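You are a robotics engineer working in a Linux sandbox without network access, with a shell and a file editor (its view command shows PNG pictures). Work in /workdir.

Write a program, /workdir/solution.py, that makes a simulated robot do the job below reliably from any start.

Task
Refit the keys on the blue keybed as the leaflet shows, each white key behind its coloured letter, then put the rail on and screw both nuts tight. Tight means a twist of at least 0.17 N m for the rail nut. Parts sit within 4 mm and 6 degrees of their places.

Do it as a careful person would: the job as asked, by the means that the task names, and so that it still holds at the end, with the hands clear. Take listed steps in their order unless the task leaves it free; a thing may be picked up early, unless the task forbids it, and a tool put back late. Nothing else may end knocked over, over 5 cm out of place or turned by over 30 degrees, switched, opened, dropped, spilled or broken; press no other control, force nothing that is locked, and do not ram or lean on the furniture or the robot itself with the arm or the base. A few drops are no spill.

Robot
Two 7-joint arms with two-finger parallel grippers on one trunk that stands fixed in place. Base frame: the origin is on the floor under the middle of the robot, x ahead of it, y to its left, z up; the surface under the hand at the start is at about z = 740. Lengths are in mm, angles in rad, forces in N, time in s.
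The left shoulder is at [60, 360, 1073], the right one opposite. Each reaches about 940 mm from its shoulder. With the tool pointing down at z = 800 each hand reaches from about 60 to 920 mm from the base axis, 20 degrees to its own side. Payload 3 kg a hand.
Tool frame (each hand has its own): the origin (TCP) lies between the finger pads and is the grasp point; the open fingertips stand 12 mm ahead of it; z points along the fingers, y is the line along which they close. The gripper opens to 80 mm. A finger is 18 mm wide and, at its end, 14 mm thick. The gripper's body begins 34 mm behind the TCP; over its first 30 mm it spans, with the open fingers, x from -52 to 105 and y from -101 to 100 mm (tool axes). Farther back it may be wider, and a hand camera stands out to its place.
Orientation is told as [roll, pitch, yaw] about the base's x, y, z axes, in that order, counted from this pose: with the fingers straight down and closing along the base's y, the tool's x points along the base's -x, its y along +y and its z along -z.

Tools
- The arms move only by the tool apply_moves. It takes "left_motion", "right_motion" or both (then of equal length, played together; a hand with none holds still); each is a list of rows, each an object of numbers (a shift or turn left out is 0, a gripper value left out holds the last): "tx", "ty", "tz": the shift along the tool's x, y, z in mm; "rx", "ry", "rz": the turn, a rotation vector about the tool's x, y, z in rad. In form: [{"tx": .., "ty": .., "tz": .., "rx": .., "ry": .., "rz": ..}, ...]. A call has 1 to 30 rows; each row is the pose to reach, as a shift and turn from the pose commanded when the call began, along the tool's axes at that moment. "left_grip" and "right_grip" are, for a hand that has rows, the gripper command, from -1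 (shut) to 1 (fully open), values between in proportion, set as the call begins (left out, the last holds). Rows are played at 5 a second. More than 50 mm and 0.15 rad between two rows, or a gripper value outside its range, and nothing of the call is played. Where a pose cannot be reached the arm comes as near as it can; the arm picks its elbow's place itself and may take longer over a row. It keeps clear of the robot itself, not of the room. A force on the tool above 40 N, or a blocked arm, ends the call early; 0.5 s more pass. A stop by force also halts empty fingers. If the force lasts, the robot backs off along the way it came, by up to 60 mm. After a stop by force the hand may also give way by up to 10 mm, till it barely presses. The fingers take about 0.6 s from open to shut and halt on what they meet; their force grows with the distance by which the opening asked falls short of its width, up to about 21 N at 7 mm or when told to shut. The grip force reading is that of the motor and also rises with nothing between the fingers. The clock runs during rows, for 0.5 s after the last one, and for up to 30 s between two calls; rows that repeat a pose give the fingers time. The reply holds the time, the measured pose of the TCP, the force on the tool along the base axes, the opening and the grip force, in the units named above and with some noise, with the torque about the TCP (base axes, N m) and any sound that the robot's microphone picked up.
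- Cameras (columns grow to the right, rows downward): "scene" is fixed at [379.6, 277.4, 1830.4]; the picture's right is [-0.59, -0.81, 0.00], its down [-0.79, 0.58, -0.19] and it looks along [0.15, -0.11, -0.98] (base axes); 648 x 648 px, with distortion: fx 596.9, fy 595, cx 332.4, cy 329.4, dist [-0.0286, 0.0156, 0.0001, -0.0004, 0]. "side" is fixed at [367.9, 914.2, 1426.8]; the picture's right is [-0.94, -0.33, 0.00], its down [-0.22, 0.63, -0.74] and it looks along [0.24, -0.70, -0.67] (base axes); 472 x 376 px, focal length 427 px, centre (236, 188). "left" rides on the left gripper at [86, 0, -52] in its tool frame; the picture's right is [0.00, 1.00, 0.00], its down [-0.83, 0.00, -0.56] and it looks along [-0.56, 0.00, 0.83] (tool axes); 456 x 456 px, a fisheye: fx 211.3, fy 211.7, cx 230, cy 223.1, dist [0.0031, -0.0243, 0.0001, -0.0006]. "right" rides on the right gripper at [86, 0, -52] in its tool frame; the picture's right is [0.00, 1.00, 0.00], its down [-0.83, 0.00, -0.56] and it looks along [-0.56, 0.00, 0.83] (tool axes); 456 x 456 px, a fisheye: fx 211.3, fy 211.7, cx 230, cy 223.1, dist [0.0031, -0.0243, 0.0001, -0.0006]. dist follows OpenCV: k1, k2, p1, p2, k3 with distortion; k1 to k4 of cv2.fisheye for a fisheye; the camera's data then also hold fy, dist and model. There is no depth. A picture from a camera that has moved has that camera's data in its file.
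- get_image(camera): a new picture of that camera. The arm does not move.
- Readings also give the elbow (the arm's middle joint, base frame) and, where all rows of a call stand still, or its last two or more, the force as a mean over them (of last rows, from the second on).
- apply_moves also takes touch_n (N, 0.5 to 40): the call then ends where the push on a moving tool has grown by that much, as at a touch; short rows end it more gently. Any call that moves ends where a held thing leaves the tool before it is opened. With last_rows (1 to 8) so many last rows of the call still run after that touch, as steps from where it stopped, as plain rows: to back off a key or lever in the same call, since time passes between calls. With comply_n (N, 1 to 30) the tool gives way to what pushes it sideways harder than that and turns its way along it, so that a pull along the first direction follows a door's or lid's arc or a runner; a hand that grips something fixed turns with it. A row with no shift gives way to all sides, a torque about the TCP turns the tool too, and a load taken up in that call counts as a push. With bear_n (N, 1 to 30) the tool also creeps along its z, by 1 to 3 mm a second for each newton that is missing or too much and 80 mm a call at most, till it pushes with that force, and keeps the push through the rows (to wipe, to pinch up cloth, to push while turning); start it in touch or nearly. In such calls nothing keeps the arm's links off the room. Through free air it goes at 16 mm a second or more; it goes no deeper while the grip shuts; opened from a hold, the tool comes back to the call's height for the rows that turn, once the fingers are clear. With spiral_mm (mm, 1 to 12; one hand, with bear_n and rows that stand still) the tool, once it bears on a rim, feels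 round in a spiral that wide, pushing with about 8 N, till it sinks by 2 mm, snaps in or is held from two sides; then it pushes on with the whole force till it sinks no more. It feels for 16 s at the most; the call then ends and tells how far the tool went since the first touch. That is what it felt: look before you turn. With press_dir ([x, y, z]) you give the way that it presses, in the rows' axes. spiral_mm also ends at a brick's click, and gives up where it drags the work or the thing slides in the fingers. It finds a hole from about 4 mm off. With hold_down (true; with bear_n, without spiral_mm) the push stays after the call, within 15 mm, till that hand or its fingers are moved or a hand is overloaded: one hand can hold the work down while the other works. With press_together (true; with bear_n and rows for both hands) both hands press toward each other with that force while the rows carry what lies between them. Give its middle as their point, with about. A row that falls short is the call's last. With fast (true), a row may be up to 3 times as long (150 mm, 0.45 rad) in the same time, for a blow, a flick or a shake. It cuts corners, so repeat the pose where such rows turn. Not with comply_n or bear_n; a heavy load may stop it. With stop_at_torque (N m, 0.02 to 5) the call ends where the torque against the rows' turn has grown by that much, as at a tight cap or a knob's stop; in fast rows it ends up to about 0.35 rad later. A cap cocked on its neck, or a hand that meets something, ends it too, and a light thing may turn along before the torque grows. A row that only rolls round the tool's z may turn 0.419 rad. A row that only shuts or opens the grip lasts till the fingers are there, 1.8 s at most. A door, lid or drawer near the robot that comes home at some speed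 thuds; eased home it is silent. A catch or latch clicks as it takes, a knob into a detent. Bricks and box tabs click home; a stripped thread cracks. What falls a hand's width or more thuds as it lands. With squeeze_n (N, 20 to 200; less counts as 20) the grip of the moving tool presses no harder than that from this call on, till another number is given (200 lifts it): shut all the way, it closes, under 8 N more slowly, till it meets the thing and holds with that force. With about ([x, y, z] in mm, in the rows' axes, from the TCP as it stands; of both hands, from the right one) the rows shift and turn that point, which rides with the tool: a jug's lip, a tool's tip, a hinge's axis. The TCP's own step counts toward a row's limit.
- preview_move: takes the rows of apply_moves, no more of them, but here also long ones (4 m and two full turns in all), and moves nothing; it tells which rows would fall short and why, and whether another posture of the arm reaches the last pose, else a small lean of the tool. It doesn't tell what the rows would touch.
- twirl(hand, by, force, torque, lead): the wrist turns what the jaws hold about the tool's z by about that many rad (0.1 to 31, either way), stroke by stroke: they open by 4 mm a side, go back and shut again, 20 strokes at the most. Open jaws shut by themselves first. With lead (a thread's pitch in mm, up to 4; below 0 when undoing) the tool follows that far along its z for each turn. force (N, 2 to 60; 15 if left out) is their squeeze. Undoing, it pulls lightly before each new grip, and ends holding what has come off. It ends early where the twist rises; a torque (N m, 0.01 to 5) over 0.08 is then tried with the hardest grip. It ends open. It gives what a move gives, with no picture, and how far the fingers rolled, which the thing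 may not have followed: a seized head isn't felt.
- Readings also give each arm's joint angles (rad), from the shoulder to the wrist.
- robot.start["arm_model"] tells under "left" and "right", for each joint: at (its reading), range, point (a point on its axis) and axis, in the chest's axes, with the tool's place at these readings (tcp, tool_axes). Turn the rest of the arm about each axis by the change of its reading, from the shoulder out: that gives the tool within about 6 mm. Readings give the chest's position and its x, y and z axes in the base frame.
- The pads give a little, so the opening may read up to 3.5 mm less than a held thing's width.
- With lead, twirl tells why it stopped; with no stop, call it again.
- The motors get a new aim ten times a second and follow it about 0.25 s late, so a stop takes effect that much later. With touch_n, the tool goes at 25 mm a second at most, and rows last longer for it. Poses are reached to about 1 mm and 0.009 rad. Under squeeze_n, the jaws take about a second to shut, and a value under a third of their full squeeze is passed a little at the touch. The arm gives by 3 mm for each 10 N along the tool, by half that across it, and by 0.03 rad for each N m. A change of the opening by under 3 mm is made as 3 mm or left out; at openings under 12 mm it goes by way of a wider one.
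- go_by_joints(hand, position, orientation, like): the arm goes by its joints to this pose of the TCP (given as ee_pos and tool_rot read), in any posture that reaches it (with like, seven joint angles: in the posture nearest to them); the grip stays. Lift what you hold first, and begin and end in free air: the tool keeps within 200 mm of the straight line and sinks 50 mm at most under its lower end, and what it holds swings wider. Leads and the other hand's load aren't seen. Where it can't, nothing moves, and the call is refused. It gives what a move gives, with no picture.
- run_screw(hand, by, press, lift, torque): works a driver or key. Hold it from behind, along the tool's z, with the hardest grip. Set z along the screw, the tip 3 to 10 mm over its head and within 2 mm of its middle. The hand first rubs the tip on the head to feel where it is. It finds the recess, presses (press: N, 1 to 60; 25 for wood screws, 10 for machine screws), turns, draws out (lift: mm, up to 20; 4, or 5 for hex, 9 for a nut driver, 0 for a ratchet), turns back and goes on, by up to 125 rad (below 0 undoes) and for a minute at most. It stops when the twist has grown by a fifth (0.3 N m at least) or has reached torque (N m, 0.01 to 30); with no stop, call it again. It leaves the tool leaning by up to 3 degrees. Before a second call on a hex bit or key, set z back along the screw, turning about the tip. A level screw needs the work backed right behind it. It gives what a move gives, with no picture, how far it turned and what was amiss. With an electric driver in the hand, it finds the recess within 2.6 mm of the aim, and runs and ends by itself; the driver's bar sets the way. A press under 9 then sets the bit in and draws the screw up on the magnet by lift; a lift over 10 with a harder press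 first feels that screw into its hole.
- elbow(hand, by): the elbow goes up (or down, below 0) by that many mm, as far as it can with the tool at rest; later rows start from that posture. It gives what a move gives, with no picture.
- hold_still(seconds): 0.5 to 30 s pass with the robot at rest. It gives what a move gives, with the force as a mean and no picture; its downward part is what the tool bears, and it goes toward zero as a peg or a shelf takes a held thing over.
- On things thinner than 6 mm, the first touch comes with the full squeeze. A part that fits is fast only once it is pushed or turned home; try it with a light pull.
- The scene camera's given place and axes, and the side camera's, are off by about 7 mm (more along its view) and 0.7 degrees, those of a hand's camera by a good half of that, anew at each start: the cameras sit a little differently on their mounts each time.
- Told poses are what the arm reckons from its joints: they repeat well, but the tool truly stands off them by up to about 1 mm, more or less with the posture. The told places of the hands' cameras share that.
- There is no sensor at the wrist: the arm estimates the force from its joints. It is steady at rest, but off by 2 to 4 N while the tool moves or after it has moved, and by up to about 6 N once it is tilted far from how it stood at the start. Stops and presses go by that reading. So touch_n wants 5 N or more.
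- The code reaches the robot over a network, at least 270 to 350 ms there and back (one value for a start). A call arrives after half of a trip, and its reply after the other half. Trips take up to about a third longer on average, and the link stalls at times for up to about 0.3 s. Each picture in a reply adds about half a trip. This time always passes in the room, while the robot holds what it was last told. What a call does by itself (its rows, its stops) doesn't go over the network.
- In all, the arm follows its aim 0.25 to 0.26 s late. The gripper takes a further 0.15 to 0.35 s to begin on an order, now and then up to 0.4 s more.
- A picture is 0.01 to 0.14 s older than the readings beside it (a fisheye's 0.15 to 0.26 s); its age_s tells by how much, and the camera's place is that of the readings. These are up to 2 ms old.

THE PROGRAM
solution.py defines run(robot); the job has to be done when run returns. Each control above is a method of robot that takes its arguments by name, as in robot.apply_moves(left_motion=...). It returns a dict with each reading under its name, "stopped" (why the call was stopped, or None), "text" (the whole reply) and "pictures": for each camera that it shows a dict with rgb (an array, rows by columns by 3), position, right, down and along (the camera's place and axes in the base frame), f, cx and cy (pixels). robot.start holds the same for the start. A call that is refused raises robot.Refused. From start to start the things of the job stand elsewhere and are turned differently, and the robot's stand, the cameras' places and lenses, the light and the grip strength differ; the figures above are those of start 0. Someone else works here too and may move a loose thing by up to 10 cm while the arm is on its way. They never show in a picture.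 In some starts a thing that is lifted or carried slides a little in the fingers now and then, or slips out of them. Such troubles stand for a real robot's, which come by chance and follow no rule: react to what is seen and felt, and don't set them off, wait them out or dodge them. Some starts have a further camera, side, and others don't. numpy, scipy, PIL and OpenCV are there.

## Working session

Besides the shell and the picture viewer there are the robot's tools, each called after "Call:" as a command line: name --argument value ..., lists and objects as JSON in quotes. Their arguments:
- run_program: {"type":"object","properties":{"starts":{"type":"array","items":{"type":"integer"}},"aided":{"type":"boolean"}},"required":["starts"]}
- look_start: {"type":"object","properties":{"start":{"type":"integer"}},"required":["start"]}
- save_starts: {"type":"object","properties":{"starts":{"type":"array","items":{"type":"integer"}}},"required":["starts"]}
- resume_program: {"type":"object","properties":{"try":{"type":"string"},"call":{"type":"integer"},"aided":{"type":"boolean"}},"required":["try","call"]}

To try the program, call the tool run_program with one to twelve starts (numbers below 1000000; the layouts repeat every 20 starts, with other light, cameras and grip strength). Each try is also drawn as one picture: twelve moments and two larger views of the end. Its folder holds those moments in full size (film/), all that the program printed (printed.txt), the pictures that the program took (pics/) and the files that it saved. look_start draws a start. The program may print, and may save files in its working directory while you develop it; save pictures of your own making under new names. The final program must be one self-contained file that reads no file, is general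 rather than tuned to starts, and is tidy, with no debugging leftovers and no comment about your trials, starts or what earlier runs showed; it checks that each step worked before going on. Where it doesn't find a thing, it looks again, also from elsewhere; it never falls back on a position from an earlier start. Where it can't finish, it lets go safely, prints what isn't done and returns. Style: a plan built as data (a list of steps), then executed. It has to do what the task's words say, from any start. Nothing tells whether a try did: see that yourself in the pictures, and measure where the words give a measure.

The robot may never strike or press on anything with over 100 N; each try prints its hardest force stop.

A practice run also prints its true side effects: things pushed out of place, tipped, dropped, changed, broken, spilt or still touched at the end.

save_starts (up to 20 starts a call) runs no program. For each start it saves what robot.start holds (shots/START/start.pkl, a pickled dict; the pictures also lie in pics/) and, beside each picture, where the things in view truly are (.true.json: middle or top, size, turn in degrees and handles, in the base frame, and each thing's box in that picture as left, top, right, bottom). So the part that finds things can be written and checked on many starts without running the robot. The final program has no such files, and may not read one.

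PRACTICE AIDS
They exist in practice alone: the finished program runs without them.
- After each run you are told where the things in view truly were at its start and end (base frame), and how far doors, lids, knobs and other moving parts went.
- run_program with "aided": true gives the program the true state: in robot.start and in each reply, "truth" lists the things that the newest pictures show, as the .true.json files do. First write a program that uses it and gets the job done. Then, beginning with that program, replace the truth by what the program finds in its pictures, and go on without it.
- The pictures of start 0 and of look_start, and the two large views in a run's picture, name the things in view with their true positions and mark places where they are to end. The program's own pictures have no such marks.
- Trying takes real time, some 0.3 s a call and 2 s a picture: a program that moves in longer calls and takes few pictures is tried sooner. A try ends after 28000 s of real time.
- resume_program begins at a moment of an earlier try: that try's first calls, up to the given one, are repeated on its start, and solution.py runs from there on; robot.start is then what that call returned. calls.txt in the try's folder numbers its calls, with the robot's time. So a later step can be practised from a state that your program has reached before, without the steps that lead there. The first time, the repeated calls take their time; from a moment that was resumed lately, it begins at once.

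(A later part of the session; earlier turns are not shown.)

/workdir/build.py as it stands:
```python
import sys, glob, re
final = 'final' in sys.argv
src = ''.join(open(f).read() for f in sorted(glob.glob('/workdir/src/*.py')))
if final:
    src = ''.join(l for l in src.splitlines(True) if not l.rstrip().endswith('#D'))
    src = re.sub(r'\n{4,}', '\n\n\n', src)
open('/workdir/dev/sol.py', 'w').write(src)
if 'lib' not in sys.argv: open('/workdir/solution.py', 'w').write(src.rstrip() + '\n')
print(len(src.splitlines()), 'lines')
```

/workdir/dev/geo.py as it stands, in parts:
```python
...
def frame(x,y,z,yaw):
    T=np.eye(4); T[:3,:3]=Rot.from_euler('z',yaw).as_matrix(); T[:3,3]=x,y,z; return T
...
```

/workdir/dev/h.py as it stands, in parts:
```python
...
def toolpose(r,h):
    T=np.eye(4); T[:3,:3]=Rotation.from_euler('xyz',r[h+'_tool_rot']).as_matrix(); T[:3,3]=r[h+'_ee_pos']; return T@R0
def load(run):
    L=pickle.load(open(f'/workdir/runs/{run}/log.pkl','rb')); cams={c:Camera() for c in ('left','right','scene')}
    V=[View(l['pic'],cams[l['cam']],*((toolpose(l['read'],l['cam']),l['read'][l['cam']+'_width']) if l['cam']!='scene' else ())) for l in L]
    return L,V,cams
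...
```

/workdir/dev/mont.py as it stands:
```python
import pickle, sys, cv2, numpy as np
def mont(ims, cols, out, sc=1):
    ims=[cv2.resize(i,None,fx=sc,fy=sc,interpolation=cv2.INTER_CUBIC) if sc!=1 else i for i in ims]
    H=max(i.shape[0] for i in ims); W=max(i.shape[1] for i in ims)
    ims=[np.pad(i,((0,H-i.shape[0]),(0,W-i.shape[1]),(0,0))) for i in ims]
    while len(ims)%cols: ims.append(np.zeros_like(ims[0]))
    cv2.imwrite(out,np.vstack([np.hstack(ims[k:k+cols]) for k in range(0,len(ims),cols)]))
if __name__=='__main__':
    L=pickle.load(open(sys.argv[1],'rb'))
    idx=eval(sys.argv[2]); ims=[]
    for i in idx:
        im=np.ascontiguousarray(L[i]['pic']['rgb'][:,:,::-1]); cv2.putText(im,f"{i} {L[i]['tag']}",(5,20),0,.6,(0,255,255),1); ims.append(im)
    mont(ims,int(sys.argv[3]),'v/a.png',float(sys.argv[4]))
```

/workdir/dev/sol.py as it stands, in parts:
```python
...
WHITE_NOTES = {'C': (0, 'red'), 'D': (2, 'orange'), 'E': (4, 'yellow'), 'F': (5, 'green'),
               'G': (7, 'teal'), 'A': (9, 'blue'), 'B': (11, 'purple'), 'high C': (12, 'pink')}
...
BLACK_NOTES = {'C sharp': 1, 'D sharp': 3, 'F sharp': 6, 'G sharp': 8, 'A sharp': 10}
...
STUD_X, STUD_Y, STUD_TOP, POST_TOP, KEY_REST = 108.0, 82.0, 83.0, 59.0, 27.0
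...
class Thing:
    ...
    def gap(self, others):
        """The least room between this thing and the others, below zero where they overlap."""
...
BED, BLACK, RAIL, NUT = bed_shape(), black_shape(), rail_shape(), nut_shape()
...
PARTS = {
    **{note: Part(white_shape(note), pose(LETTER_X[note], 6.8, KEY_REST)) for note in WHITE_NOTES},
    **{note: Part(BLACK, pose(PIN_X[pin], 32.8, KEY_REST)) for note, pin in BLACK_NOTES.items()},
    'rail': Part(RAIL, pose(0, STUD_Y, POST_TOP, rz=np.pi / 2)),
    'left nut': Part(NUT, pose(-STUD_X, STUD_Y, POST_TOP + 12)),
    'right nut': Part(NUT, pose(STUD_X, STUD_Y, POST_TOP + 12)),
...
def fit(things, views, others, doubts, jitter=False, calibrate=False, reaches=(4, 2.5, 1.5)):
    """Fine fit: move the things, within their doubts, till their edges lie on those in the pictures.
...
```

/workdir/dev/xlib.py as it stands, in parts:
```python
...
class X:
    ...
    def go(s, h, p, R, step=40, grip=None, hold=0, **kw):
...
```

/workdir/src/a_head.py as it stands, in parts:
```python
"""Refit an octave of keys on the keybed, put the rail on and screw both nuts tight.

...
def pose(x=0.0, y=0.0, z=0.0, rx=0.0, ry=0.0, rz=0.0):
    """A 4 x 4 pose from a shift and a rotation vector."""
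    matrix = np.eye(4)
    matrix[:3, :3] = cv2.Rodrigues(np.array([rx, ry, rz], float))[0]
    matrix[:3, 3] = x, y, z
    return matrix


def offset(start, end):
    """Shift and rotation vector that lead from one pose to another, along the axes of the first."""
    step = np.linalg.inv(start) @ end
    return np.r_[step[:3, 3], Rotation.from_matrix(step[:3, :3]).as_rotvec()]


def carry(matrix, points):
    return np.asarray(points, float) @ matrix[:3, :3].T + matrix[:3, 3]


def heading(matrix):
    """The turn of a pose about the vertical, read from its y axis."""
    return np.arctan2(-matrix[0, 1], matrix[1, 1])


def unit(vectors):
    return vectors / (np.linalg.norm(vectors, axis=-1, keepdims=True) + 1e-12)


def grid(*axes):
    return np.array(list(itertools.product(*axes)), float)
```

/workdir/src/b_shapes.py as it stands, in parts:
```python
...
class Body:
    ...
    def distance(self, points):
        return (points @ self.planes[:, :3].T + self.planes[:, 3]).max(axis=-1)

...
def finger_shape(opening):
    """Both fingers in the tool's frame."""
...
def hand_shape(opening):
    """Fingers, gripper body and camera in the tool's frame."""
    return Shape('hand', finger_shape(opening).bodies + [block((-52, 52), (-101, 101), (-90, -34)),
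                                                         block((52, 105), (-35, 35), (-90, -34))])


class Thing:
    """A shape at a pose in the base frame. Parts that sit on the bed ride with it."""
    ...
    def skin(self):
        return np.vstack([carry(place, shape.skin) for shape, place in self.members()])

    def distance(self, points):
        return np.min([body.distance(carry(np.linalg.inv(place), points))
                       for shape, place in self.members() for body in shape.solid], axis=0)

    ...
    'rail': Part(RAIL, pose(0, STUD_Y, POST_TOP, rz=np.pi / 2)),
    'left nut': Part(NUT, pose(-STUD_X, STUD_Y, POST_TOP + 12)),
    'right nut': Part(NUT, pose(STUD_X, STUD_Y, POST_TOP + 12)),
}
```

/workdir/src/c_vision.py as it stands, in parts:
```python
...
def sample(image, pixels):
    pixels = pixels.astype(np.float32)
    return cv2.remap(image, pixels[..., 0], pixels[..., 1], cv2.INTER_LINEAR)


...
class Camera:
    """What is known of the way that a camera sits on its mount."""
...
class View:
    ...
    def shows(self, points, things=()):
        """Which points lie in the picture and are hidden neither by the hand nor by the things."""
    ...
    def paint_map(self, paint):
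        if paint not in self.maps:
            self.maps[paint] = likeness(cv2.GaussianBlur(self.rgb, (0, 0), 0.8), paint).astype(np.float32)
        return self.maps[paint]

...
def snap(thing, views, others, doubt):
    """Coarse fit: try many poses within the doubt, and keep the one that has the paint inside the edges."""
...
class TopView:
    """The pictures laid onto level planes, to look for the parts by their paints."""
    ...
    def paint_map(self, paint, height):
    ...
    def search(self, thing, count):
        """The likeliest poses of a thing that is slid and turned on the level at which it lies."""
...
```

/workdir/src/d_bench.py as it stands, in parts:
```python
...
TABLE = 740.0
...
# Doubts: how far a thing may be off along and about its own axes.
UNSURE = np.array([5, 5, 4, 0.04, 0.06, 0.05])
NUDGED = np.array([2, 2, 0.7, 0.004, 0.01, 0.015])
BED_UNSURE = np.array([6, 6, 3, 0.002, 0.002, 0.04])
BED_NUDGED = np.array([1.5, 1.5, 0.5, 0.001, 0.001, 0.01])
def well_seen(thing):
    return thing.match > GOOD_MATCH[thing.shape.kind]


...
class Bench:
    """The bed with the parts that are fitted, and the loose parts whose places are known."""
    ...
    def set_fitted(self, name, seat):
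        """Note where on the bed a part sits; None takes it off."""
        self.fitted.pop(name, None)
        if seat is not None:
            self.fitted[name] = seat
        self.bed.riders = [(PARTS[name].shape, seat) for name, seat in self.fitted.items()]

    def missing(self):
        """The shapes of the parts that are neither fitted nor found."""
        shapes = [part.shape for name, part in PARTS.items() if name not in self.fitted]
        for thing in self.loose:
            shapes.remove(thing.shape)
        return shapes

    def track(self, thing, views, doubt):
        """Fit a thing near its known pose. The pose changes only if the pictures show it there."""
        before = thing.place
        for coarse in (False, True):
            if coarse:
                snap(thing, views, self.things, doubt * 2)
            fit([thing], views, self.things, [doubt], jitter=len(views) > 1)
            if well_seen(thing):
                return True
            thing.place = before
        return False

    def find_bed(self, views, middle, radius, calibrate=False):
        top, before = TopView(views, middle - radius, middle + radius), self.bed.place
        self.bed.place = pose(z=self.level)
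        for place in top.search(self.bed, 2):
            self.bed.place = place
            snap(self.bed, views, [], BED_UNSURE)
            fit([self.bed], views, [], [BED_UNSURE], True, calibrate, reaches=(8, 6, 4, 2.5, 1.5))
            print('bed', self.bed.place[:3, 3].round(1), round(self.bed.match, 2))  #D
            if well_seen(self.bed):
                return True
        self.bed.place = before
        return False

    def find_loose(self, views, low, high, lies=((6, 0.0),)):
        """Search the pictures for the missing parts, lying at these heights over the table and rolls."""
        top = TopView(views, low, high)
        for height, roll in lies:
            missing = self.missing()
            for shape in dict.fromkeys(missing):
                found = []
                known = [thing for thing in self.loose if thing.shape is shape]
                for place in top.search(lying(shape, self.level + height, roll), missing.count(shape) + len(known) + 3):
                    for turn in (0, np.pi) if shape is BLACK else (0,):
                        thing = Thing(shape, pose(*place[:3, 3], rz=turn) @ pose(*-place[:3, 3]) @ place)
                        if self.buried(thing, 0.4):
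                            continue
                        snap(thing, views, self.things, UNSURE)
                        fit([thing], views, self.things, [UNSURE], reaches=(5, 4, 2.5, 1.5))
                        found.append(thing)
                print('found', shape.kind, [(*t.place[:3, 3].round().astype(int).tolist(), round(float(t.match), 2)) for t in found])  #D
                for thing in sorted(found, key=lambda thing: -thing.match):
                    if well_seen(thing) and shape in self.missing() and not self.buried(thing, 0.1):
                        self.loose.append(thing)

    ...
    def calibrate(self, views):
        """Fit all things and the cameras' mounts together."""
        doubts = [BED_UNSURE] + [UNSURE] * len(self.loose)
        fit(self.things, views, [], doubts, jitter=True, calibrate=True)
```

```bash
cd /workdir/dev; python3 - <<'E'
from h import *
L,V,cams=load('004_start19')
for l,v in zip(L,V): print(l['tag'],l['cam'],offset(v.tool,v.told)*[1,1,1,1000,1000,1000]-[86,0,-52,-468,-468,1519])
for k in range(6):
  s=pickle.load(open(f'../shots/{k}/start.pkl','rb'))
  for h in ('left','right'): print(k,h,offset(toolpose(s,h),View(s['pictures'][h],Camera()).told)*[1,1,1,1000,1000,1000])
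print(L[3]['reply'].keys(), L[3]['reply']['text'][:300])
E
head -30 ../runs/004_start19/printed.txt | cut -c1-170
```

```text
pre left [ 1.403 -0.275  0.375 -1.305 -0.698 -0.077]
held left [ 1.104  0.126  0.074 -1.041 -0.861 -0.179]
lifted left [ 1.104  0.026  0.274 -0.741 -0.235 -0.223]
under right [ 0.504 -0.257  0.634  0.386 -0.94   1.182]
under right [ 0.799 -0.738  1.117 -1.489 -1.693  1.15 ]
high left [ 1.354 -0.046  0.425 -0.799  2.08  -0.011]
hover left [ 1.234  0.057  0.1   -0.383 -1.493  0.993]
down left [ 1.159  0.268  0.2   -0.067 -1.525  0.847]
after left [ 0.793 -1.098 -0.2    0.102 -1.608  0.914]
pre left [ 1.301 -0.034  0.1    0.026 -1.579  0.18 ]
held left [ 1.196 -0.033 -0.375  1.648 -0.461  0.387]
lifted left [ 0.901  0.064  0.4    0.054 -1.55   0.089]
high left [ 1.003  0.08   0.274  0.484 -1.842 -0.954]
hover left [ 1.164 -0.172  0.274 -0.393 -0.656  1.532]
down left [ 1.053 -0.259 -0.026 -0.623 -0.619  1.317]
after left [ 0.966 -0.148 -0.126 -0.62  -0.726  0.896]
pre left [ 1.196 -0.096 -0.075  0.681  0.535  0.179]
held left [ 1.296 -0.296 -0.075  0.506  0.71   0.179]
lifted left [ 1.1   -0.295 -0.501 -1.161 -0.704 -0.424]
high left [ 1.588 -0.288  0.175  0.637 -0.936  0.418]
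hover left [ 1.191 -0.241  0.074  0.535 -0.711  0.48 ]
down left [ 0.981 -0.316 -0.126  0.501 -0.889  0.134]
after left [ 0.894 -0.205 -0.426  0.153 -0.833  0.348]
pre left [ 0.499  0.577  0.5    0.627  0.965 -0.059]
held left [0.499 0.477 0.1   0.829 0.864 0.177]
lifted left [ 0.299  0.48   0.301  2.205 -0.443 -0.352]
high left [-0.097  1.213 -0.057  1.812  0.431  0.527]
hover left [ 0.577  0.531 -0.168  0.272 -0.545  0.033]
down left [ 0.734  0.606  0.047  0.262 -0.085  0.158]
after left [ 0.611  0.42   0.046  0.851 -0.255  0.025]
pre right [ 1.     0.261  0.7    0.007 -0.568 -1.014]
held right [ 0.699  0.46   0.5    0.321 -0.353 -0.696]
lifted right [ 0.399  0.459  0.1    0.173 -0.653 -0.618]
nut right [ 0.699  0.479  0.198 -3.112  2.673 -1.008]
nut right [ 0.798  0.161  1.126  1.449  0.877 -0.598]
nut right [ 0.799  0.36   0.4    0.262 -0.64  -0.719]
0 left [  85.752    0.3    -52.114 -467.431 -468.208 1520.651]
0 right [  85.899   -0.372  -51.    -468.286 -468.279 1519.018]
1 left [  87.2     -0.5    -52.    -468.646 -468.745 1519.989]
1 right [  87.202    0.098  -51.126 -469.8   -468.422 1519.596]
2 left [  85.8      0.7    -51.9   -468.907 -467.925 1520.066]
2 right [  85.8     -0.503  -51.399 -469.585 -467.049 1519.544]
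3 left [  87.      -0.5    -51.9   -466.65  -467.883 1518.222]
3 right [  87.399    0.575  -51.1   -465.982 -468.729 1519.62 ]
4 left [  85.499   -0.585  -51.9   -469.132 -466.653 1520.289]
4 right [  86.8     -0.8    -51.5   -468.201 -465.033 1520.705]
5 left [  87.101   -0.343  -52.099 -467.908 -467.956 1519.73 ]
5 right [  87.       0.4    -51.8   -467.396 -468.249 1519.697]
dict_keys(['stopped', 'text', 'taken', 'truth']) taken
right go [ 450. -250.  950.] err [-0.1  0.4 -0.1] [ 0.001 -0.002 -0.002] F [-1.4, 1.0, 0.5] w 79.9 0.1 None [] t 1.3 0.9
left go [515. 473. 842.] err [-0.5 -0.2  0.6] [-0.002  0.002 -0.004] F [-1.0, -0.3, 1.9] w 25.9 0.1 None [] t 3.8 1.6
left go [515. 473. 797.] err [-0.3  0.3  0.1] [ 0.     0.002 -0.002] F [-1.2, 0.5, 1.3] w 25.9 0.0 None [] t 5.0 0.7
left go [515. 473. 772.] err [-0.4 -0.1  0.2] [ 0.     0.002 -0.002] F [-1.2, 0.1, 0.6] w 25.9 0.0 None [] t 7.0 1.0
left go [515. 473. 772.] err [-0.4 -0.2  0. ] [ 0.     0.002 -0.002] F [-1.2, 0.2, 0.4] w 12.4 23.3 None [] t 9.1 2.6
left go [515. 473. 842.] err [-0.5 -0.2  0.2] [ 0.     0.002 -0.002] F [-1.1, -0.4, 0.5] w 12.4 22.9 None [] t 11.1 2.2
left go [515. 300. 900.] err [-0.6  0.1  0.4] [ 0.001  0.002 -0.002] F [-0.7, 0.6, 0.9] w 12.4 23.5 None [] t 13.4 2.3
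left go [ 515.  100. 1000.] err [-0.1 -0.3  0.3] [-0.001 -0.     0.002] F [-1.2, 0.3, -1.3] w 12.4 23.2 None [] t 16.3 3.0
right go [ 560. -130. 1000.] err [0.2 0.8 0.3] [ 0.    -0.002  0.005] F [0.3, -2.1, -1.3] w 79.9 0.0 None [] t 19.3 3.9
right go [600. -90. 990.] err [0.2 0.3 0.6] [ 0.    -0.     0.002] F [2.8, -2.5, -1.2] w 79.9 0.1 None [] t 21.1 1.5
right go [ 560. -200. 1000.] err [ 0.   0.9 -0.6] [ 0.001 -0.002 -0.005] F [1.3, 0.7, -1.9] w 79.9 0.1 None [] t 23.1 2.0
left go [515. 150. 900.] err [-0.4  0.1  0.3] [ 0.004 -0.002  0.002] F [-1.7, 0.0, 0.8] w 12.4 23.2 None [] t 25.9 4.7
right go [ 450. -250.  950.] err [ 0.3 -0.4  0.4] [ 0.    -0.007  0.004] F [-0.8, -1.2, 1.1] w 79.9 0.1 None [] t 28.9 3.6
left go [609.8 207.  849.5] err [ 0.3 -0.1  0.3] [-0.002 -0.002  0.002] F [-1.9, -1.0, 1.5] w 12.4 23.2 None [] t 30.6 2.0
left go [609.8 207.  813.5] err [-0.1  0.6 -0.3] [0.    0.    0.004] F [-2.0, -0.8, 0.9] w 12.4 22.4 None [] t 32.9 1.7
left go [609.8 206.5 813.5] err [ 0.4  0.  -0.3] [0.    0.    0.004] F [-2.0, -0.7, 1.4] w 12.4 23.1 None [] t 34.2 0.9
left go [609.8 206.5 799.5] err [0.5 0.2 0.1] [0.    0.    0.004] F [-2.7, -0.1, -0.4] w 12.4 23.0 None [] t 36.8 2.0
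left go [609.8 206.5 799.5] err [0.5 0.2 0.1] [0.    0.    0.004] F [-2.8, -0.1, 0.0] w 20.5 0.1 None [] t 39.2 1.6
chest axes: [[1.0, 0.0, 0.0], [0.0, 1.0, 0.0], [0.0, 0.0, 1.0]]
left go [609.8 207.  849.5] err [ 0.2  0.2 -0.1] [0.    0.    0.004] F [-1.7, -1.4, -0.1] w 20.5 0.0 None [] t 41.2 1.3
left go [515. 332. 850.] err [-0.1 -0.6 -0.2] [-0.002 -0.004  0.004] F [-0.3, -0.8, 0.8] w 20.5 0.1 None [] t 43.3 1.3
left go [515.  327.3 842. ] err [-0.3 -0.2  0.4] [ 0.002 -0.002  0.003] F [-2.4, -0.3, 1.7] w 26.5 0.0 None [] t 45.6 1.3
left go [515.  327.3 797. ] err [-0.2 -0.6  0.3] [0.002 0.    0.003] F [-1.1, 0.6, 1.2] w 26.5 0.1 None [] t 46.9 0.9
left go [515.  327.3 772. ] err [-0.2 -0.2  0.2] [0.002 0.    0.003] F [-1.3, -0.9, 1.0] w 26.5 0.0 None [] t 48.9 1.0
left go [515.  327.3 772. ] err [-0.2 -0.1  0.2] [ 0.002 -0.002  0.003] F [-1.3, -0.9, 1.0] w 12.4 23.1 None [] t 50.9 2.1
left go [515.  327.3 842. ] err [-0.4  0.2 -0.1] [0.002 0.    0.003] F [-0.5, -0.4, -0.4] w 12.4 23.0 None [] t 52.9 2.2
left go [515. 332. 850.] err [0.3 0.5 0.4] [0.002 0.    0.003] F [-2.1, 0.3, -0.3] w 12.4 22.7 None [] t 54.5 1.6
left go [606.3 179.1 849.5] err [ 0.1 -0.1  0.4] [ 0.     0.002 -0.002] F [-0.7, -0.3, 0.5] w 12.4 23.3 None [] t 56.3 1.9
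left go [606.3 179.1 813.5] err [0.4 0.  0.1] [-0.002  0.002  0.   ] F [-0.4, 0.1, 1.3] w 12.4 23.1 None [] t 58.7 2.5
left go [605.8 179.  813.5] err [0.9 0.2 0.2] [-0.002  0.002  0.   ] F [-0.4, 0.1, 1.4] w 12.4 23.5 None [] t 60.0 1.7
```

```bash
cd /workdir; cat > src/e_arm.py <<'E'
# ---------------------------------------------------------------- moving

DOWN = np.diag([-1.0, 1.0, -1.0, 1.0])  # the tool's pose at zero roll, pitch and yaw
FINGERTIP = 12.0


class Trouble(Exception):
    """Something did not go as planned; the step has to look again and start over."""


class Slipped(Trouble):
    pass


def tool_pose(x, y, z, yaw=0.0, lean=0.0, roll=0.0):
    """Fingers down, then leaned away from the hand camera, rolled sideways and turned."""
    return pose(x, y, z, rz=yaw) @ pose(rx=roll) @ pose(ry=-lean) @ DOWN


def raised(place, by):
    return pose(z=by) @ place


def at_height(place, z):
    return raised(place, z - place[2, 3])


class Arm:
    UPPER_REACH, HAND_LENGTH, WRIST_OFFSET = 719.0, 207.0, 88.0

    def __init__(self, robot, name):
        self.robot, self.name, self.side = robot, name, 1 if name == 'left' else -1
        self.camera, self.parked = Camera(), False
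        model = robot.start['arm_model'][name]
        self.shoulder = np.add(robot.start['chest position'], model['point'][1])
        self.wrist_middle, self.wrist_range = np.mean(model['range'][6]), np.ptp(model['range'][6]) / 2
        self.read(robot.start)

    def read(self, reply):
        self.reply, self.opening = reply, reply[self.name + '_width']
        self.place = np.eye(4)
        self.place[:3, :3] = Rotation.from_euler('xyz', reply[self.name + '_tool_rot']).as_matrix()
        self.place = pose(*reply[self.name + '_ee_pos']) @ self.place @ DOWN
        if reply['stopped']: print('  STOP', self.name, self.place[:3, 3], reply['stopped'], reply[self.name + '_force'])  #D
        if 'left the tool' in (reply['stopped'] or ''):
            raise Slipped('the part slipped out of the fingers')

    def angles(self, place):
        """A tool pose as its tilt, its yaw within the wrist's range, and how far that is from the middle."""
        turn = Rotation.from_matrix((place @ DOWN)[:3, :3])
        quaternion = turn.as_quat()
        yaw = 2 * np.arctan2(quaternion[2], quaternion[3])
        dx, dy = place[:2, 3] - self.shoulder[:2]
        middle = np.arctan2(dy, dx) + self.wrist_middle
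        off = (yaw - middle + np.pi) % (2 * np.pi) - np.pi
        return (turn * Rotation.from_rotvec([0, 0, -yaw])).as_rotvec(), middle + off, off

    def spare(self, place):
        """The reach to spare at a tool pose; below zero where the arm cannot take it."""
        axis = place[:3, 2]
        wrist = place[:3, 3] - self.HAND_LENGTH * axis - self.shoulder
        wrist -= self.WRIST_OFFSET * unit(wrist - (wrist @ axis) * axis)
        return min(self.UPPER_REACH - np.linalg.norm(wrist), 100 * (self.wrist_range - abs(self.angles(place)[2])))

    def pulled_in(self, place, spare=25):
        """The pose itself, or the nearest one toward the shoulder that has this much reach to spare."""
        inward = unit((self.shoulder - place[:3, 3]) * [1, 1, 0])
        for way in range(0, 400, 10):
            nearer = pose(*inward * way) @ place
            if self.spare(nearer) >= spare:
                return nearer
        return self.pulled_in(tool_pose(*place[:3, 3]), spare)

    def between(self, start, end, pace):
        ends = [np.r_[place[:3, 3], self.angles(place)[0], self.angles(place)[1]] for place in (start, end)]
        span = ends[1] - ends[0]
        count = 1 + int(max(np.linalg.norm(span[:3]) / pace, np.linalg.norm(span[3:]) / 0.13))
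        return [pose(*row[:6]) @ pose(rz=row[6]) @ DOWN for row in np.linspace(*ends, count + 1)[1:]]

    def play(self, way, opening=None, **options):
        rows = [dict(zip(('tx', 'ty', 'tz', 'rx', 'ry', 'rz'), offset(self.place, place).tolist())) for place in way]
        options[self.name + '_motion'] = rows
        if opening is not None:
            options[self.name + '_grip'] = float(np.clip(opening / 40 - 1, -1, 1))
        self.parked = False
        self.read(self.robot.apply_moves(**options))
        return not self.reply['stopped']

    def move(self, *targets, pace=45, opening=None):
        """Go through free air by way of the targets."""
        targets = list(targets)
        for _ in range(8):
            legs = [self.between(a, b, pace) for a, b in zip([self.place] + targets, targets)]
            way = sum(legs, [])
            if not self.play(way[:20] + way[-1:] * (len(way) <= 20), opening):
                raise Trouble(f'the {self.name} arm was stopped: {self.reply["stopped"]}')
            if len(way) <= 20 and np.linalg.norm(offset(self.place, targets[-1]) * [1, 1, 1, 100, 100, 100]) < 3:
                return
            targets = targets[min(np.searchsorted(np.cumsum([len(leg) for leg in legs]), 21), len(targets) - 1):]
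        raise Trouble(f'the {self.name} arm cannot reach its aim')

    def settle(self, target):
        """Take out what is left of the way to a pose."""
        for _ in range(3):
            self.play(self.between(self.place, target, 20) + [target])
            if np.linalg.norm(offset(self.place, target) * [1, 1, 0.5, 20, 40, 80]) < 0.35:
                break

    def feel(self, target, opening=None, force=6):
        """Go slowly toward a pose and stop at a touch. Tells how much of the way is left."""
        self.play(self.between(self.place, target, 10)[-30:], opening, touch_n=force)
        return np.linalg.norm(target[:3, 3] - self.place[:3, 3])

    def grip(self, opening):
        self.play([self.place], opening)

    def look(self):
        picture = self.robot.get_image(camera=self.name)['pictures'][self.name]
        return View(picture, self.camera, self.place, self.opening)

    def park(self):
        if not self.parked:
            above = at_height(self.place, max(self.place[2, 3], TABLE + 160))
            self.move(above, tool_pose(400, 560 * self.side, TABLE + 280), opening=80)
            self.parked = True


# ---------------------------------------------------------------- ways to hold a part

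# A hold is the tool's pose in the part's frame.
Hold = namedtuple('Hold', 'cost tool width')
Route = namedtuple('Route', 'cost arm start hold goal')
# Along a part: the best place to take it, and the first and last that will do.
HOLD_SPANS = {'white': (10, -26, 46), 'black': (0, -45, 15), 'rail': (0, -75, 75), 'nut': (0, 0, 0)}
HOLD_DEPTH = {'white': 8.5, 'black': 8.5, 'rail': 9.5, 'nut': 10.5}
SPARE = 12.0


def twins(shape, place):
    """The poses in which a part looks and fits the same."""
    count = {'nut': 12, 'rail': 2}.get(shape.kind, 1)
    return [place @ pose(rz=2 * np.pi * i / count) for i in range(count)]


@functools.lru_cache
def holds(shape, rolls=(0.0,)):
    best, first, last = HOLD_SPANS[shape.kind]
    body = shape.solid[0].corners
    middle, width, top = (body[:, 0].min() + body[:, 0].max()) / 2, np.ptp(body[:, 0]), body[:, 2].max()
    found = []
    for y, lean, flip, roll in itertools.product(np.linspace(first, last, 1 + int(last - first) // 12),
                                                 (0, 0.12, 0.24, -0.12, -0.24, -0.4), (0, 1), rolls):
        if not flip or shape.kind in ('white', 'black'):
            z = top - HOLD_DEPTH[shape.kind] + FINGERTIP * np.cos(lean) + 7 * abs(np.sin(lean))
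            cost = abs(y - best) / 10 + 25 * abs(lean) + 15 * flip + 100 * abs(roll)
            found.append(Hold(cost, tool_pose(middle, y, z, np.pi * (0.5 + flip), lean, roll), width))
    return found


def levelled(thing):
    """A thing's pose without the slight tilts that closing fingers take out anyway."""
    place = thing.place
    roll = np.arctan2(-place[2, 0], place[2, 2])
    if thing.shape is NUT and place[2, 2] > 0.985:
        return pose(*place[:3, 3])
    return place @ pose(ry=-roll) if abs(roll) < 0.12 else place


def routes(arms, thing, goals, rolls=(0.0,)):
    """The ways for one arm to take a thing and bring it to one of the goals, the easiest first."""
    def strain(arm, tool):
        spare = arm.spare(tool)
        return np.inf if spare < SPARE else max(0, 40 - spare) / 4 + abs(arm.angles(tool)[1])

    found = []
    for arm, hold in itertools.product(arms, holds(thing.shape, rolls)):
        ends = [strain(arm, goal @ hold.tool) for goal in goals]
        if min(ends) < np.inf:
            for start in twins(thing.shape, levelled(thing)):
                cost = hold.cost + strain(arm, start @ hold.tool) + min(ends) + 2 * arm.parked
                if cost < np.inf:
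                    found.append(Route(cost, arm, start, hold, goals[np.argmin(ends)]))
    return sorted(found, key=lambda route: route.cost)


E
cat > src/f_job.py <<'E'
# ---------------------------------------------------------------- the job

LOOK_HEIGHT = 115.0  # of the tool over the table: the fingertips clear the studs
IN_HAND = np.array([0.5, 3, 2, 0.04, 0.01, 0.005])
SEATED = np.array([0.7, 1.5, 3, 0.03, 0.02, 0.01])
NUT_TORQUE, NUT_PITCH, THREAD_LENGTH = 0.24, 1.0, 6.0


class Job:
    def __init__(self, robot):
        self.robot, self.bench = robot, Bench()
        self.arms = [Arm(robot, name) for name in ('left', 'right')]
        self.holder = self.held = self.hold = self.taken_from = None
        self.tight = set()

    # -- getting about and looking

    def travel(self, arm, target, opening=80):
        """Bring an empty hand to a pose, over everything on the table and with the other arm out of the way."""
        for other in self.arms:
            if other is not arm:
                other.park()
        clear = self.bench.level + LOOK_HEIGHT
        if arm.place[2, 3] < clear - 5:
            arm.move(at_height(arm.place, clear))
        arm.move(at_height(target, max(target[2, 3], clear)), *[target] * bool(target[2, 3] < clear), opening=opening)

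    def view_from(self, arm, place):
        self.travel(arm, arm.pulled_in(place))
        return arm.look()

    def nearest_arm(self, point):
        return max(self.arms, key=lambda arm: min(arm.spare(tool_pose(*point)), 100) + 30 * (not arm.parked))

    def views_around(self, point):
        arm = self.nearest_arm(point)
        return [self.view_from(arm, tool_pose(point[0] + dx, point[1] + dy, self.bench.level + z, yaw))
                for dx, dy, z, yaw in ((-10, 80, 170, -0.4), (-10, -80, 170, 0.4), (-70, 0, 200, 0))]

    def sweep(self):
        """Pictures of the bed and of the table on both sides of it, from varied places and angles."""
        x, y = self.bench.bed.place[:2, 3]
        stations = ((-20, 420, 190, 0, 0), (-50, 310, 160, 0.35, 1.2), (-20, 270, 190, 0, 0),
                    (-30, 130, 210, 0, 0), (-60, 100, 160, -0.35, -1.3), (-60, 0, 160, 0, -0.5))
        return [self.view_from(arm, tool_pose(x + dx, y + arm.side * dy, TABLE + z, arm.side * yaw, 0, arm.side * roll))
                for arm in self.arms[::-1] for dx, dy, z, roll, yaw in stations]

    def spot_bed(self, attempt):
        """Get the bed's rough place: from the room's camera, or else from the hands held high."""
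        for arm in self.arms:
            arm.park()
        if attempt == 0:
            views = [View(self.robot.get_image(camera='scene')['pictures']['scene'], Camera())]
        else:
            views = [self.view_from(arm, tool_pose(440 + 40 * attempt, arm.side * y, TABLE + 330))
                     for arm in self.arms for y in (300, 60)]
        places = TopView(views, (300, -600), (1000, 600)).search(Thing(BED, pose(z=TABLE)), 1)
        if not places:
            raise Trouble('the keybed is not to be seen')
        self.bench.bed.place = places[0]

    def survey(self, _):
        bench = self.bench
        self.spot_bed(self.attempt)
        views, middle = self.sweep(), bench.bed.place[:2, 3]
        if not bench.find_bed(views, middle, 200, calibrate=True):
            raise Trouble('the keybed is not where it seemed to be')
        bench.loose = []
        bench.find_loose(views, middle - (330, 640), middle + (290, 640))
        bench.calibrate(views)
        print('survey', bench.bed.place[:3, 3].round(1), round(heading(bench.bed.place), 3), [a.camera.error.round(3) for a in self.arms], 'missing', [s.kind for s in bench.missing()])  #D

    def look_again(self, point=None):
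        """Bring up to date what is known around a point, or of the whole table."""
        bench = self.bench
        views = self.sweep() if point is None else self.views_around(point)
        middle, size = (bench.bed.place[:2, 3], (330, 640)) if point is None else (point[:2], (260, 260))
        print('  look again', point)  #D
        if np.linalg.norm(bench.bed.place[:2, 3] - middle) < 150 and not bench.track(bench.bed, views, BED_NUDGED):
            bench.find_bed(views, bench.bed.place[:2, 3], 260)
        for thing in list(bench.loose):
            if (np.abs(thing.place[:2, 3] - middle) < np.subtract(size, 90)).all():
                if not bench.track(thing, views, NUDGED):
                    bench.loose.remove(thing)
        bench.find_loose(views, middle - size, middle + size)
        return views

    def find(self, shape):
        """The loose things of a shape, looked for again if none is known."""
        if not any(thing.shape is shape for thing in self.bench.loose):
            self.look_again()
        things = [thing for thing in self.bench.loose if thing.shape is shape]
        if not things:
            raise Trouble('the part is not to be seen')
        return things

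    def see_bed(self, views):
        if not self.bench.track(self.bench.bed, views, BED_NUDGED):
            self.doubted = self.bench.bed.place[:3, 3]
            raise Trouble('the keybed is not where it was')

    # -- taking, carrying and putting down

    def opening_for(self, thing, tool, width):
        """An opening with which the hand can take a thing and touch nothing else."""
        others = [other for other in self.bench.things if other is not thing]
        for play in (14, 9, 5):
            if Thing(hand_shape(round(width + play)), tool).gap(others) > 1.5:
                return width + play
        return None

    def first_clear(self, thing, found):
        return next((route for route in found[:150]
                     if self.opening_for(thing, route.start @ route.hold.tool, route.hold.width)), None)

    def pick(self, thing, route):
        arm, bench, before = route.arm, self.bench, thing.place
        tool = route.start @ route.hold.tool
        self.doubted = thing.place[:3, 3]
        self.travel(arm, at_height(tool, max(bench.level + LOOK_HEIGHT, tool[2, 3] + 50)))
        if not bench.track(thing, [arm.look()], NUDGED):
            raise Trouble('the part is not where it was')
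        print('  pick', arm.name, 'moved', offset(before, thing.place).round(3), 'match', round(thing.match, 2), 'hold', offset(DOWN, route.hold.tool).round(2), 'spare', round(arm.spare(tool)))  #D
        start = min(twins(thing.shape, levelled(thing)), key=lambda twin: np.abs(twin - route.start)[:3, :3].sum())
        tool = start @ route.hold.tool
        opening = self.opening_for(thing, tool, route.hold.width)
        if opening is None:
            raise Trouble('there is no room for the fingers')
        arm.move(raised(tool, 35), opening=opening)
        if arm.feel(tool) > 2:
            raise Trouble('the fingers met something beside the part')
        arm.grip(0)
        if not -4 < arm.opening - route.hold.width < 2:
            print('  width', arm.opening)  #D
            arm.grip(opening)
            raise Trouble('the fingers did not close on the part')
        bench.loose.remove(thing)
        self.holder, self.held, self.taken_from = arm, thing, start
        self.hold = route.hold._replace(tool=np.linalg.inv(start) @ arm.place)

    def bring(self, *goals):
        """Lift the held part no higher than the way needs, and carry it by way of the goals."""
        arm, things = self.holder, self.bench.things
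        tools = [goal @ self.hold.tool for goal in goals]
        load = Thing(finger_shape(round(arm.opening)), arm.place)
        load.riders = [(self.held.shape, np.linalg.inv(self.hold.tool))]
        lowest = self.bench.level + 56 + self.hold.tool[2, 3]
        for z in np.arange(max(lowest, arm.place[2, 3]), lowest + 100, 6):
            way = arm.between(at_height(arm.place, z), at_height(tools[0], z), 15)
            points = np.vstack([carry(place @ np.linalg.inv(arm.place), load.skin()) for place in way])
            if min(thing.distance(points).min() for thing in things) > 9:
                break
        self.doubted = None
        arm.move(at_height(arm.place, z), at_height(tools[0], z), *tools, pace=30)

    def let_go(self):
        arm, thing = self.holder, self.held
        thing.place = arm.place @ np.linalg.inv(self.hold.tool)
        arm.grip(self.hold.width + 8)
        self.holder = self.held = None
        return thing

    def put_down(self, goal):
        """Set the held part on a free place, by touch."""
        self.bring(raised(goal, 25))
        if self.holder.feel(raised(goal, -12) @ self.hold.tool) < 1.5:
            raise Trouble('there is nothing to set the part on')
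        self.bench.loose.append(self.let_go())

    def free_places(self, thing, around):
        """Poses on bare mat or table, near a point, that leave room for the fingers beside a thing."""
        bench = self.bench
        view = self.view_from(self.nearest_arm(around), tool_pose(around[0] + 20, around[1], bench.level + 210))
        top = TopView([view], around[:2] - 260, around[:2] + 260)
        length = np.ptp(thing.shape.corners[:, 1])
        others = [other for other in bench.things if other is not thing]
        footprint = grid(np.linspace(-22, 22, 7), np.linspace(-8 - length / 2, 8 + length / 2, 20), [0])
        spots = sorted(grid(*[np.arange(-160, 161, 16)] * 2), key=np.linalg.norm)
        for (dx, dy), quarter, (paint, height) in itertools.product(spots, range(4), (('mat', 9), ('wood', 0))):
            place = pose(around[0] + dx, around[1] + dy, bench.level + height, rz=quarter * np.pi / 2)
            points = carry(place, footprint)
            cells = (points[None, :, :2] - (top.xs[0], top.ys[0])) / top.CELL
            if sample(top.paint_map(paint, bench.level + height), cells).min() > 0.25:
                if min(other.distance(points + (0, 0, 10)).min() for other in others) > 5:
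                    yield place

    def hand_over(self, thing, seats):
        """No arm reaches both the thing and its seat: put it down where one does."""
        around = (thing.place[:3, 3] + seats[0][:3, 3]) / 2 - (110, 0, 0)
        for place in itertools.islice(self.free_places(thing, around), 60):
            onward = routes(self.arms, Thing(thing.shape, place), seats)
            if onward and onward[0].cost < 14:
                found = routes(self.arms, thing, twins(thing.shape, place), (0.0, -0.14, 0.14))
                route = self.first_clear(thing, found)
                if route:
                    print('  relay at', place[:3, 3], round(heading(place), 2))  #D
                    self.pick(thing, route)
                    return self.put_down(route.goal)
        raise Trouble('the part cannot be reached')

    # -- fitting

    def see_held(self):
        """Find the held part and the bed in one picture, so that the camera's errors drop out."""
        arm, thing = self.holder, self.held
        view = arm.look()
        thing.place = expected = arm.place @ np.linalg.inv(self.hold.tool)
        self.bench.loose.append(thing)
        seen = self.bench.track(thing, [view], IN_HAND)
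        bed_before = self.bench.bed.place  #D
        try:
            self.see_bed([view])
        finally:
            self.bench.loose.remove(thing)
        print('  held', offset(expected, thing.place).round(3), round(thing.match, 2), 'bed', offset(bed_before, self.bench.bed.place).round(3), round(self.bench.bed.match, 2))  #D
        if not seen:
            raise Trouble('the part is not to be seen in the fingers')
        self.hold = self.hold._replace(tool=np.linalg.inv(thing.place) @ arm.place)

    def miss(self, thing, seat):
        """How far a thing's farthest corner is off a seat: across, along and up."""
        if thing.shape is NUT:
            return np.abs(offset(self.bench.bed.place @ seat, thing.place)[:3])
        corners = thing.shape.corners
        return np.abs(carry(np.linalg.inv(self.bench.bed.place @ seat) @ thing.place, corners) - corners).max(axis=0)

    def lower(self, seat):
        """Line the held part up over its pins and lower it as far as the fingers may go."""
        arm, bench, kind = self.holder, self.bench, self.held.shape.kind
        clear = STUD_TOP + 7 - seat[2, 3] if kind in ('rail', 'nut') else 28
        hover = raised(seat, clear)
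        self.bring(*[bench.bed.place @ pose(y=-45) @ hover] * (kind in ('white', 'black')), bench.bed.place @ hover)
        for attempt in range(4):
            for _ in range(3):
                self.see_held()
                miss = self.miss(self.held, hover)
                arm.settle(bench.bed.place @ hover @ self.hold.tool)
                if miss.max() < 2:
                    break
            tips = carry(self.hold.tool, grid((-9, 9), (0,), (FINGERTIP,)))[:, 2].min()
            rise = {'rail': 0, 'nut': THREAD_LENGTH}.get(kind, self.held.shape.corners[:, 2].max() + 1.2 - tips)
            goal = raised(seat, max(rise, 0))
            left = arm.feel(bench.bed.place @ raised(goal, -1.5 * (kind in ('rail', 'nut'))) @ self.hold.tool)
            self.see_held()
            miss = self.miss(self.held, goal)
            print('  down: rise', round(rise, 1), 'left', round(left, 1), 'miss', miss.round(1), 'F', arm.reply[arm.name + '_force'])  #D
            if miss[2] < 2.5:
                return
            arm.move(raised(arm.place, clear - rise + miss[2] - left))
        raise Trouble('the part does not go onto its pins')

    def see_seated(self, arm, thing, seat):
        """Look at a part from a little aside and tell whether it sits on its seat."""
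        bench = self.bench
        aside = np.clip(seat[0, 3] + (40 if seat[0, 3] < 0 else -40), -60, 60)
        depth = 10 if thing.shape.kind == 'white' else 30
        view = self.view_from(arm, bench.bed.place @ tool_pose(aside, depth, LOOK_HEIGHT, np.pi / 2))
        thing.place = bench.bed.place @ seat
        bench.loose.append(thing)
        try:
            self.see_bed([view])
            thing.place = bench.bed.place @ seat
            seen = bench.track(thing, [view], SEATED)
        finally:
            bench.loose.remove(thing)
        print('  seated', seen, round(thing.match, 2), offset(bench.bed.place @ seat, thing.place).round(3), 'miss', self.miss(thing, seat).round(1), 'bed', round(bench.bed.match, 2))  #D
        return seen and self.miss(thing, seat).max() < 3

    def fit_part(self, name):
        bench, (shape, seat) = self.bench, PARTS[name]
        for _ in range(3):
            seats = twins(shape, bench.bed.place @ seat)
            things = sorted(self.find(shape), key=lambda thing: np.linalg.norm(thing.place[:3, 3] - seats[0][:3, 3]))
            choices = [(thing, self.first_clear(thing, routes(self.arms, thing, seats))) for thing in things]
            choices = [choice for choice in choices if choice[1]]
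            if choices:
                break
            self.hand_over(things[0], seats)
        else:
            raise Trouble('the part cannot be brought to its seat')
        thing, route = min(choices, key=lambda choice: choice[1].cost)
        seat = np.linalg.inv(bench.bed.place) @ route.goal
        self.pick(thing, route)
        self.lower(seat)
        self.let_go()
        if shape is NUT:
            seat = raised(seat, THREAD_LENGTH)
        self.doubted = thing.place[:3, 3]
        if not self.see_seated(route.arm, thing, seat):
            raise Trouble('the part does not sit on its seat')
        bench.set_fitted(name, np.linalg.inv(bench.bed.place) @ thing.place)

    def over_stud(self, name):
        """The arm with the most reach to spare over a nut's stud, and its upright pose there."""
        point = (self.bench.bed.place @ PARTS[name].seat)[:3, 3] + (0, 0, 16)
        choices = [(arm, tool_pose(*point, -0.2 * arm.side)) for arm in self.arms]
        return max(choices, key=lambda choice: min(choice[0].spare(choice[1]), 60) + 10 * (not choice[0].parked))

    def draw_bed_near(self, _):
        """Where a stud is beyond the reach of an upright hand, pull the bed a little nearer by that post."""
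        bench = self.bench
        for name in ('left nut', 'right nut') * 2:
            arm, over = self.over_stud(name)
            way = next(way for way in range(0, 200, 2) if arm.spare(pose(-way) @ over) > SPARE + 8)
            if not way:
                continue
            post = bench.bed.place @ pose(*PARTS[name].seat[:2, 3], POST_TOP + 3)
            grips = [(tool_pose(0, 0, 0, quarter * np.pi / 2, lean), 20 if quarter % 2 else 40)
                     for lean in (0.12, -0.12, 0.24, -0.24, -0.4) for quarter in (1, 3, 0, 2)]
            tool, width = next((grip for grip in grips if arm.spare(post @ grip[0]) > SPARE),
                               max(grips, key=lambda grip: arm.spare(post @ grip[0])))
            before = bench.bed.place
            self.see_bed([self.view_from(arm, tool_pose(*before[:2, 3], bench.level + LOOK_HEIGHT))])
            tool = bench.bed.place @ np.linalg.inv(before) @ post @ tool
            self.travel(arm, at_height(tool, bench.level + LOOK_HEIGHT), width + 12)
            if arm.feel(tool) > 2:
                raise Trouble('the fingers met something beside the post')
            arm.grip(0)
            print('  pull', name, way, arm.name, arm.opening)  #D
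            arm.play(arm.between(arm.place, pose(-way - 4) @ arm.place, 5), touch_n=30)
            arm.grip(width + 12)
            bench.bed.place = pose(*(arm.place[:2, 3] - tool[:2, 3]) * 0.75) @ bench.bed.place
            views = [self.view_from(arm, tool_pose(*bench.bed.place[:2, 3], bench.level + 160))]
            if not bench.track(bench.bed, views, BED_UNSURE):
                self.doubted = bench.bed.place[:3, 3]
                raise Trouble('the keybed did not follow')
            print('  pulled', offset(before, bench.bed.place).round(3))  #D

    def tighten(self, name):
        bench, seat = self.bench, PARTS[name].seat
        nut, stops = Thing(NUT, None), 0
        for _ in range(8):
            arm, _ = self.over_stud(name)
            known = bench.fitted[name]
            bench.set_fitted(name, None)
            try:
                self.see_seated(arm, nut, known)
            finally:
                bench.set_fitted(name, np.linalg.inv(bench.bed.place) @ nut.place if well_seen(nut) else known)
            rise = bench.fitted[name][2, 3] - seat[2, 3]
            if stops >= 2 and rise < 1.5:
                self.tight.add(name)
                return
            tool = tool_pose(*nut.place[:3, 3] + (0, 0, 15.5), -0.2 * arm.side)
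            self.travel(arm, raised(tool, 30), 36)
            arm.settle(raised(tool, 20))
            if arm.feel(tool) > 2:
                raise Trouble('the fingers met something beside the nut')
            for _ in range(2):
                arm.read(self.robot.twirl(hand=arm.name, by=22, force=20, torque=NUT_TORQUE, lead=NUT_PITCH))
                print('  twirl', arm.reply['text'][:90].replace('\n', ' | '), arm.reply.get('fingers rolled'), arm.place[:3, 3] - tool[:3, 3], [l for l in arm.reply['text'].splitlines() if 'sound' in l or 'heard' in l])  #D
                if 'rose to the torque' in arm.reply['text']:
                    stops += 1
                    break
        raise Trouble('the nut does not come tight')

    # -- running the plan

    def recover(self):
        """After trouble: get the hands free and look again where things are in doubt."""
        if self.holder:
            if self.holder.opening > 3:
                self.put_down(self.taken_from)
            else:
                self.doubted = self.holder.place[:3, 3]
                self.holder = self.held = None
        if self.doubted is not None:
            self.look_again(self.doubted)

    def do(self, step):
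        for self.attempt in range(6):
            try:
                print(step, self.attempt, round(max(arm.reply['clock'] for arm in self.arms)))  #D
                if self.attempt:
                    self.recover()
                self.doubted = None
                step.action(self, step.part)
                return True
            except (Trouble, self.robot.Refused) as trouble:
                print(f'{step.title}: {trouble}')
        return False

    def clear_hands(self):
        for arm in self.arms:
            arm.park()


class Step(namedtuple('Step', 'title action part')):
    def __str__(self): return self.title  #D


PLAN = [
    Step('find the keybed and the parts', Job.survey, None),
    Step('have the keybed within reach', Job.draw_bed_near, None),
    *[Step(f'fit the white key {note}', Job.fit_part, note) for note in WHITE_NOTES],
    *[Step(f'fit the black key {note}', Job.fit_part, note) for note in BLACK_NOTES],
    Step('put the rail on', Job.fit_part, 'rail'),
    Step('put the left nut on', Job.fit_part, 'left nut'),
    Step('put the right nut on', Job.fit_part, 'right nut'),
    Step('screw the left nut tight', Job.tighten, 'left nut'),
    Step('screw the right nut tight', Job.tighten, 'right nut'),
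]


def run(robot):
    np.set_printoptions(precision=3, suppress=True, linewidth=200)  #D
    job = Job(robot)
    for number, step in enumerate(PLAN):
        if not job.do(step):
            print('Not done:', '; '.join(left.title for left in PLAN[number:]))
            break
    job.clear_hands()
E
python3 - <<'E'
s=open('/workdir/src/d_bench.py').read()
a=s.index("        before = thing.place\n        for coarse"); b=s.index("    def find_bed")
s=s[:a]+'''        before, results = thing.place, []
        for coarse in (False, True):
            thing.place = before
            if coarse:
                snap(thing, views, self.things, doubt * 2)
            fit([thing], views, self.things, [doubt], jitter=len(views) > 1)
            results.append((thing.match - 0.04 * coarse, thing.match, thing.place))
        _, thing.match, place = max(results, key=lambda result: result[0])
        thing.place = place if well_seen(thing) else before
        return well_seen(thing)

'''+s[b:]
s=s.replace("UNSURE = np.array([5, 5, 4, 0.04, 0.06, 0.05])","UNSURE = np.array([5, 5, 4, 0.015, 0.015, 0.05])")
s=s.replace("""                        found.append(thing)
""","""                        if any(view.shows(thing.skin()).mean() > 0.85 for view in views):
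                            found.append(thing)
""")
open('/workdir/src/d_bench.py','w').write(s)
E
python3 build.py
```

```text
1223 lines
```

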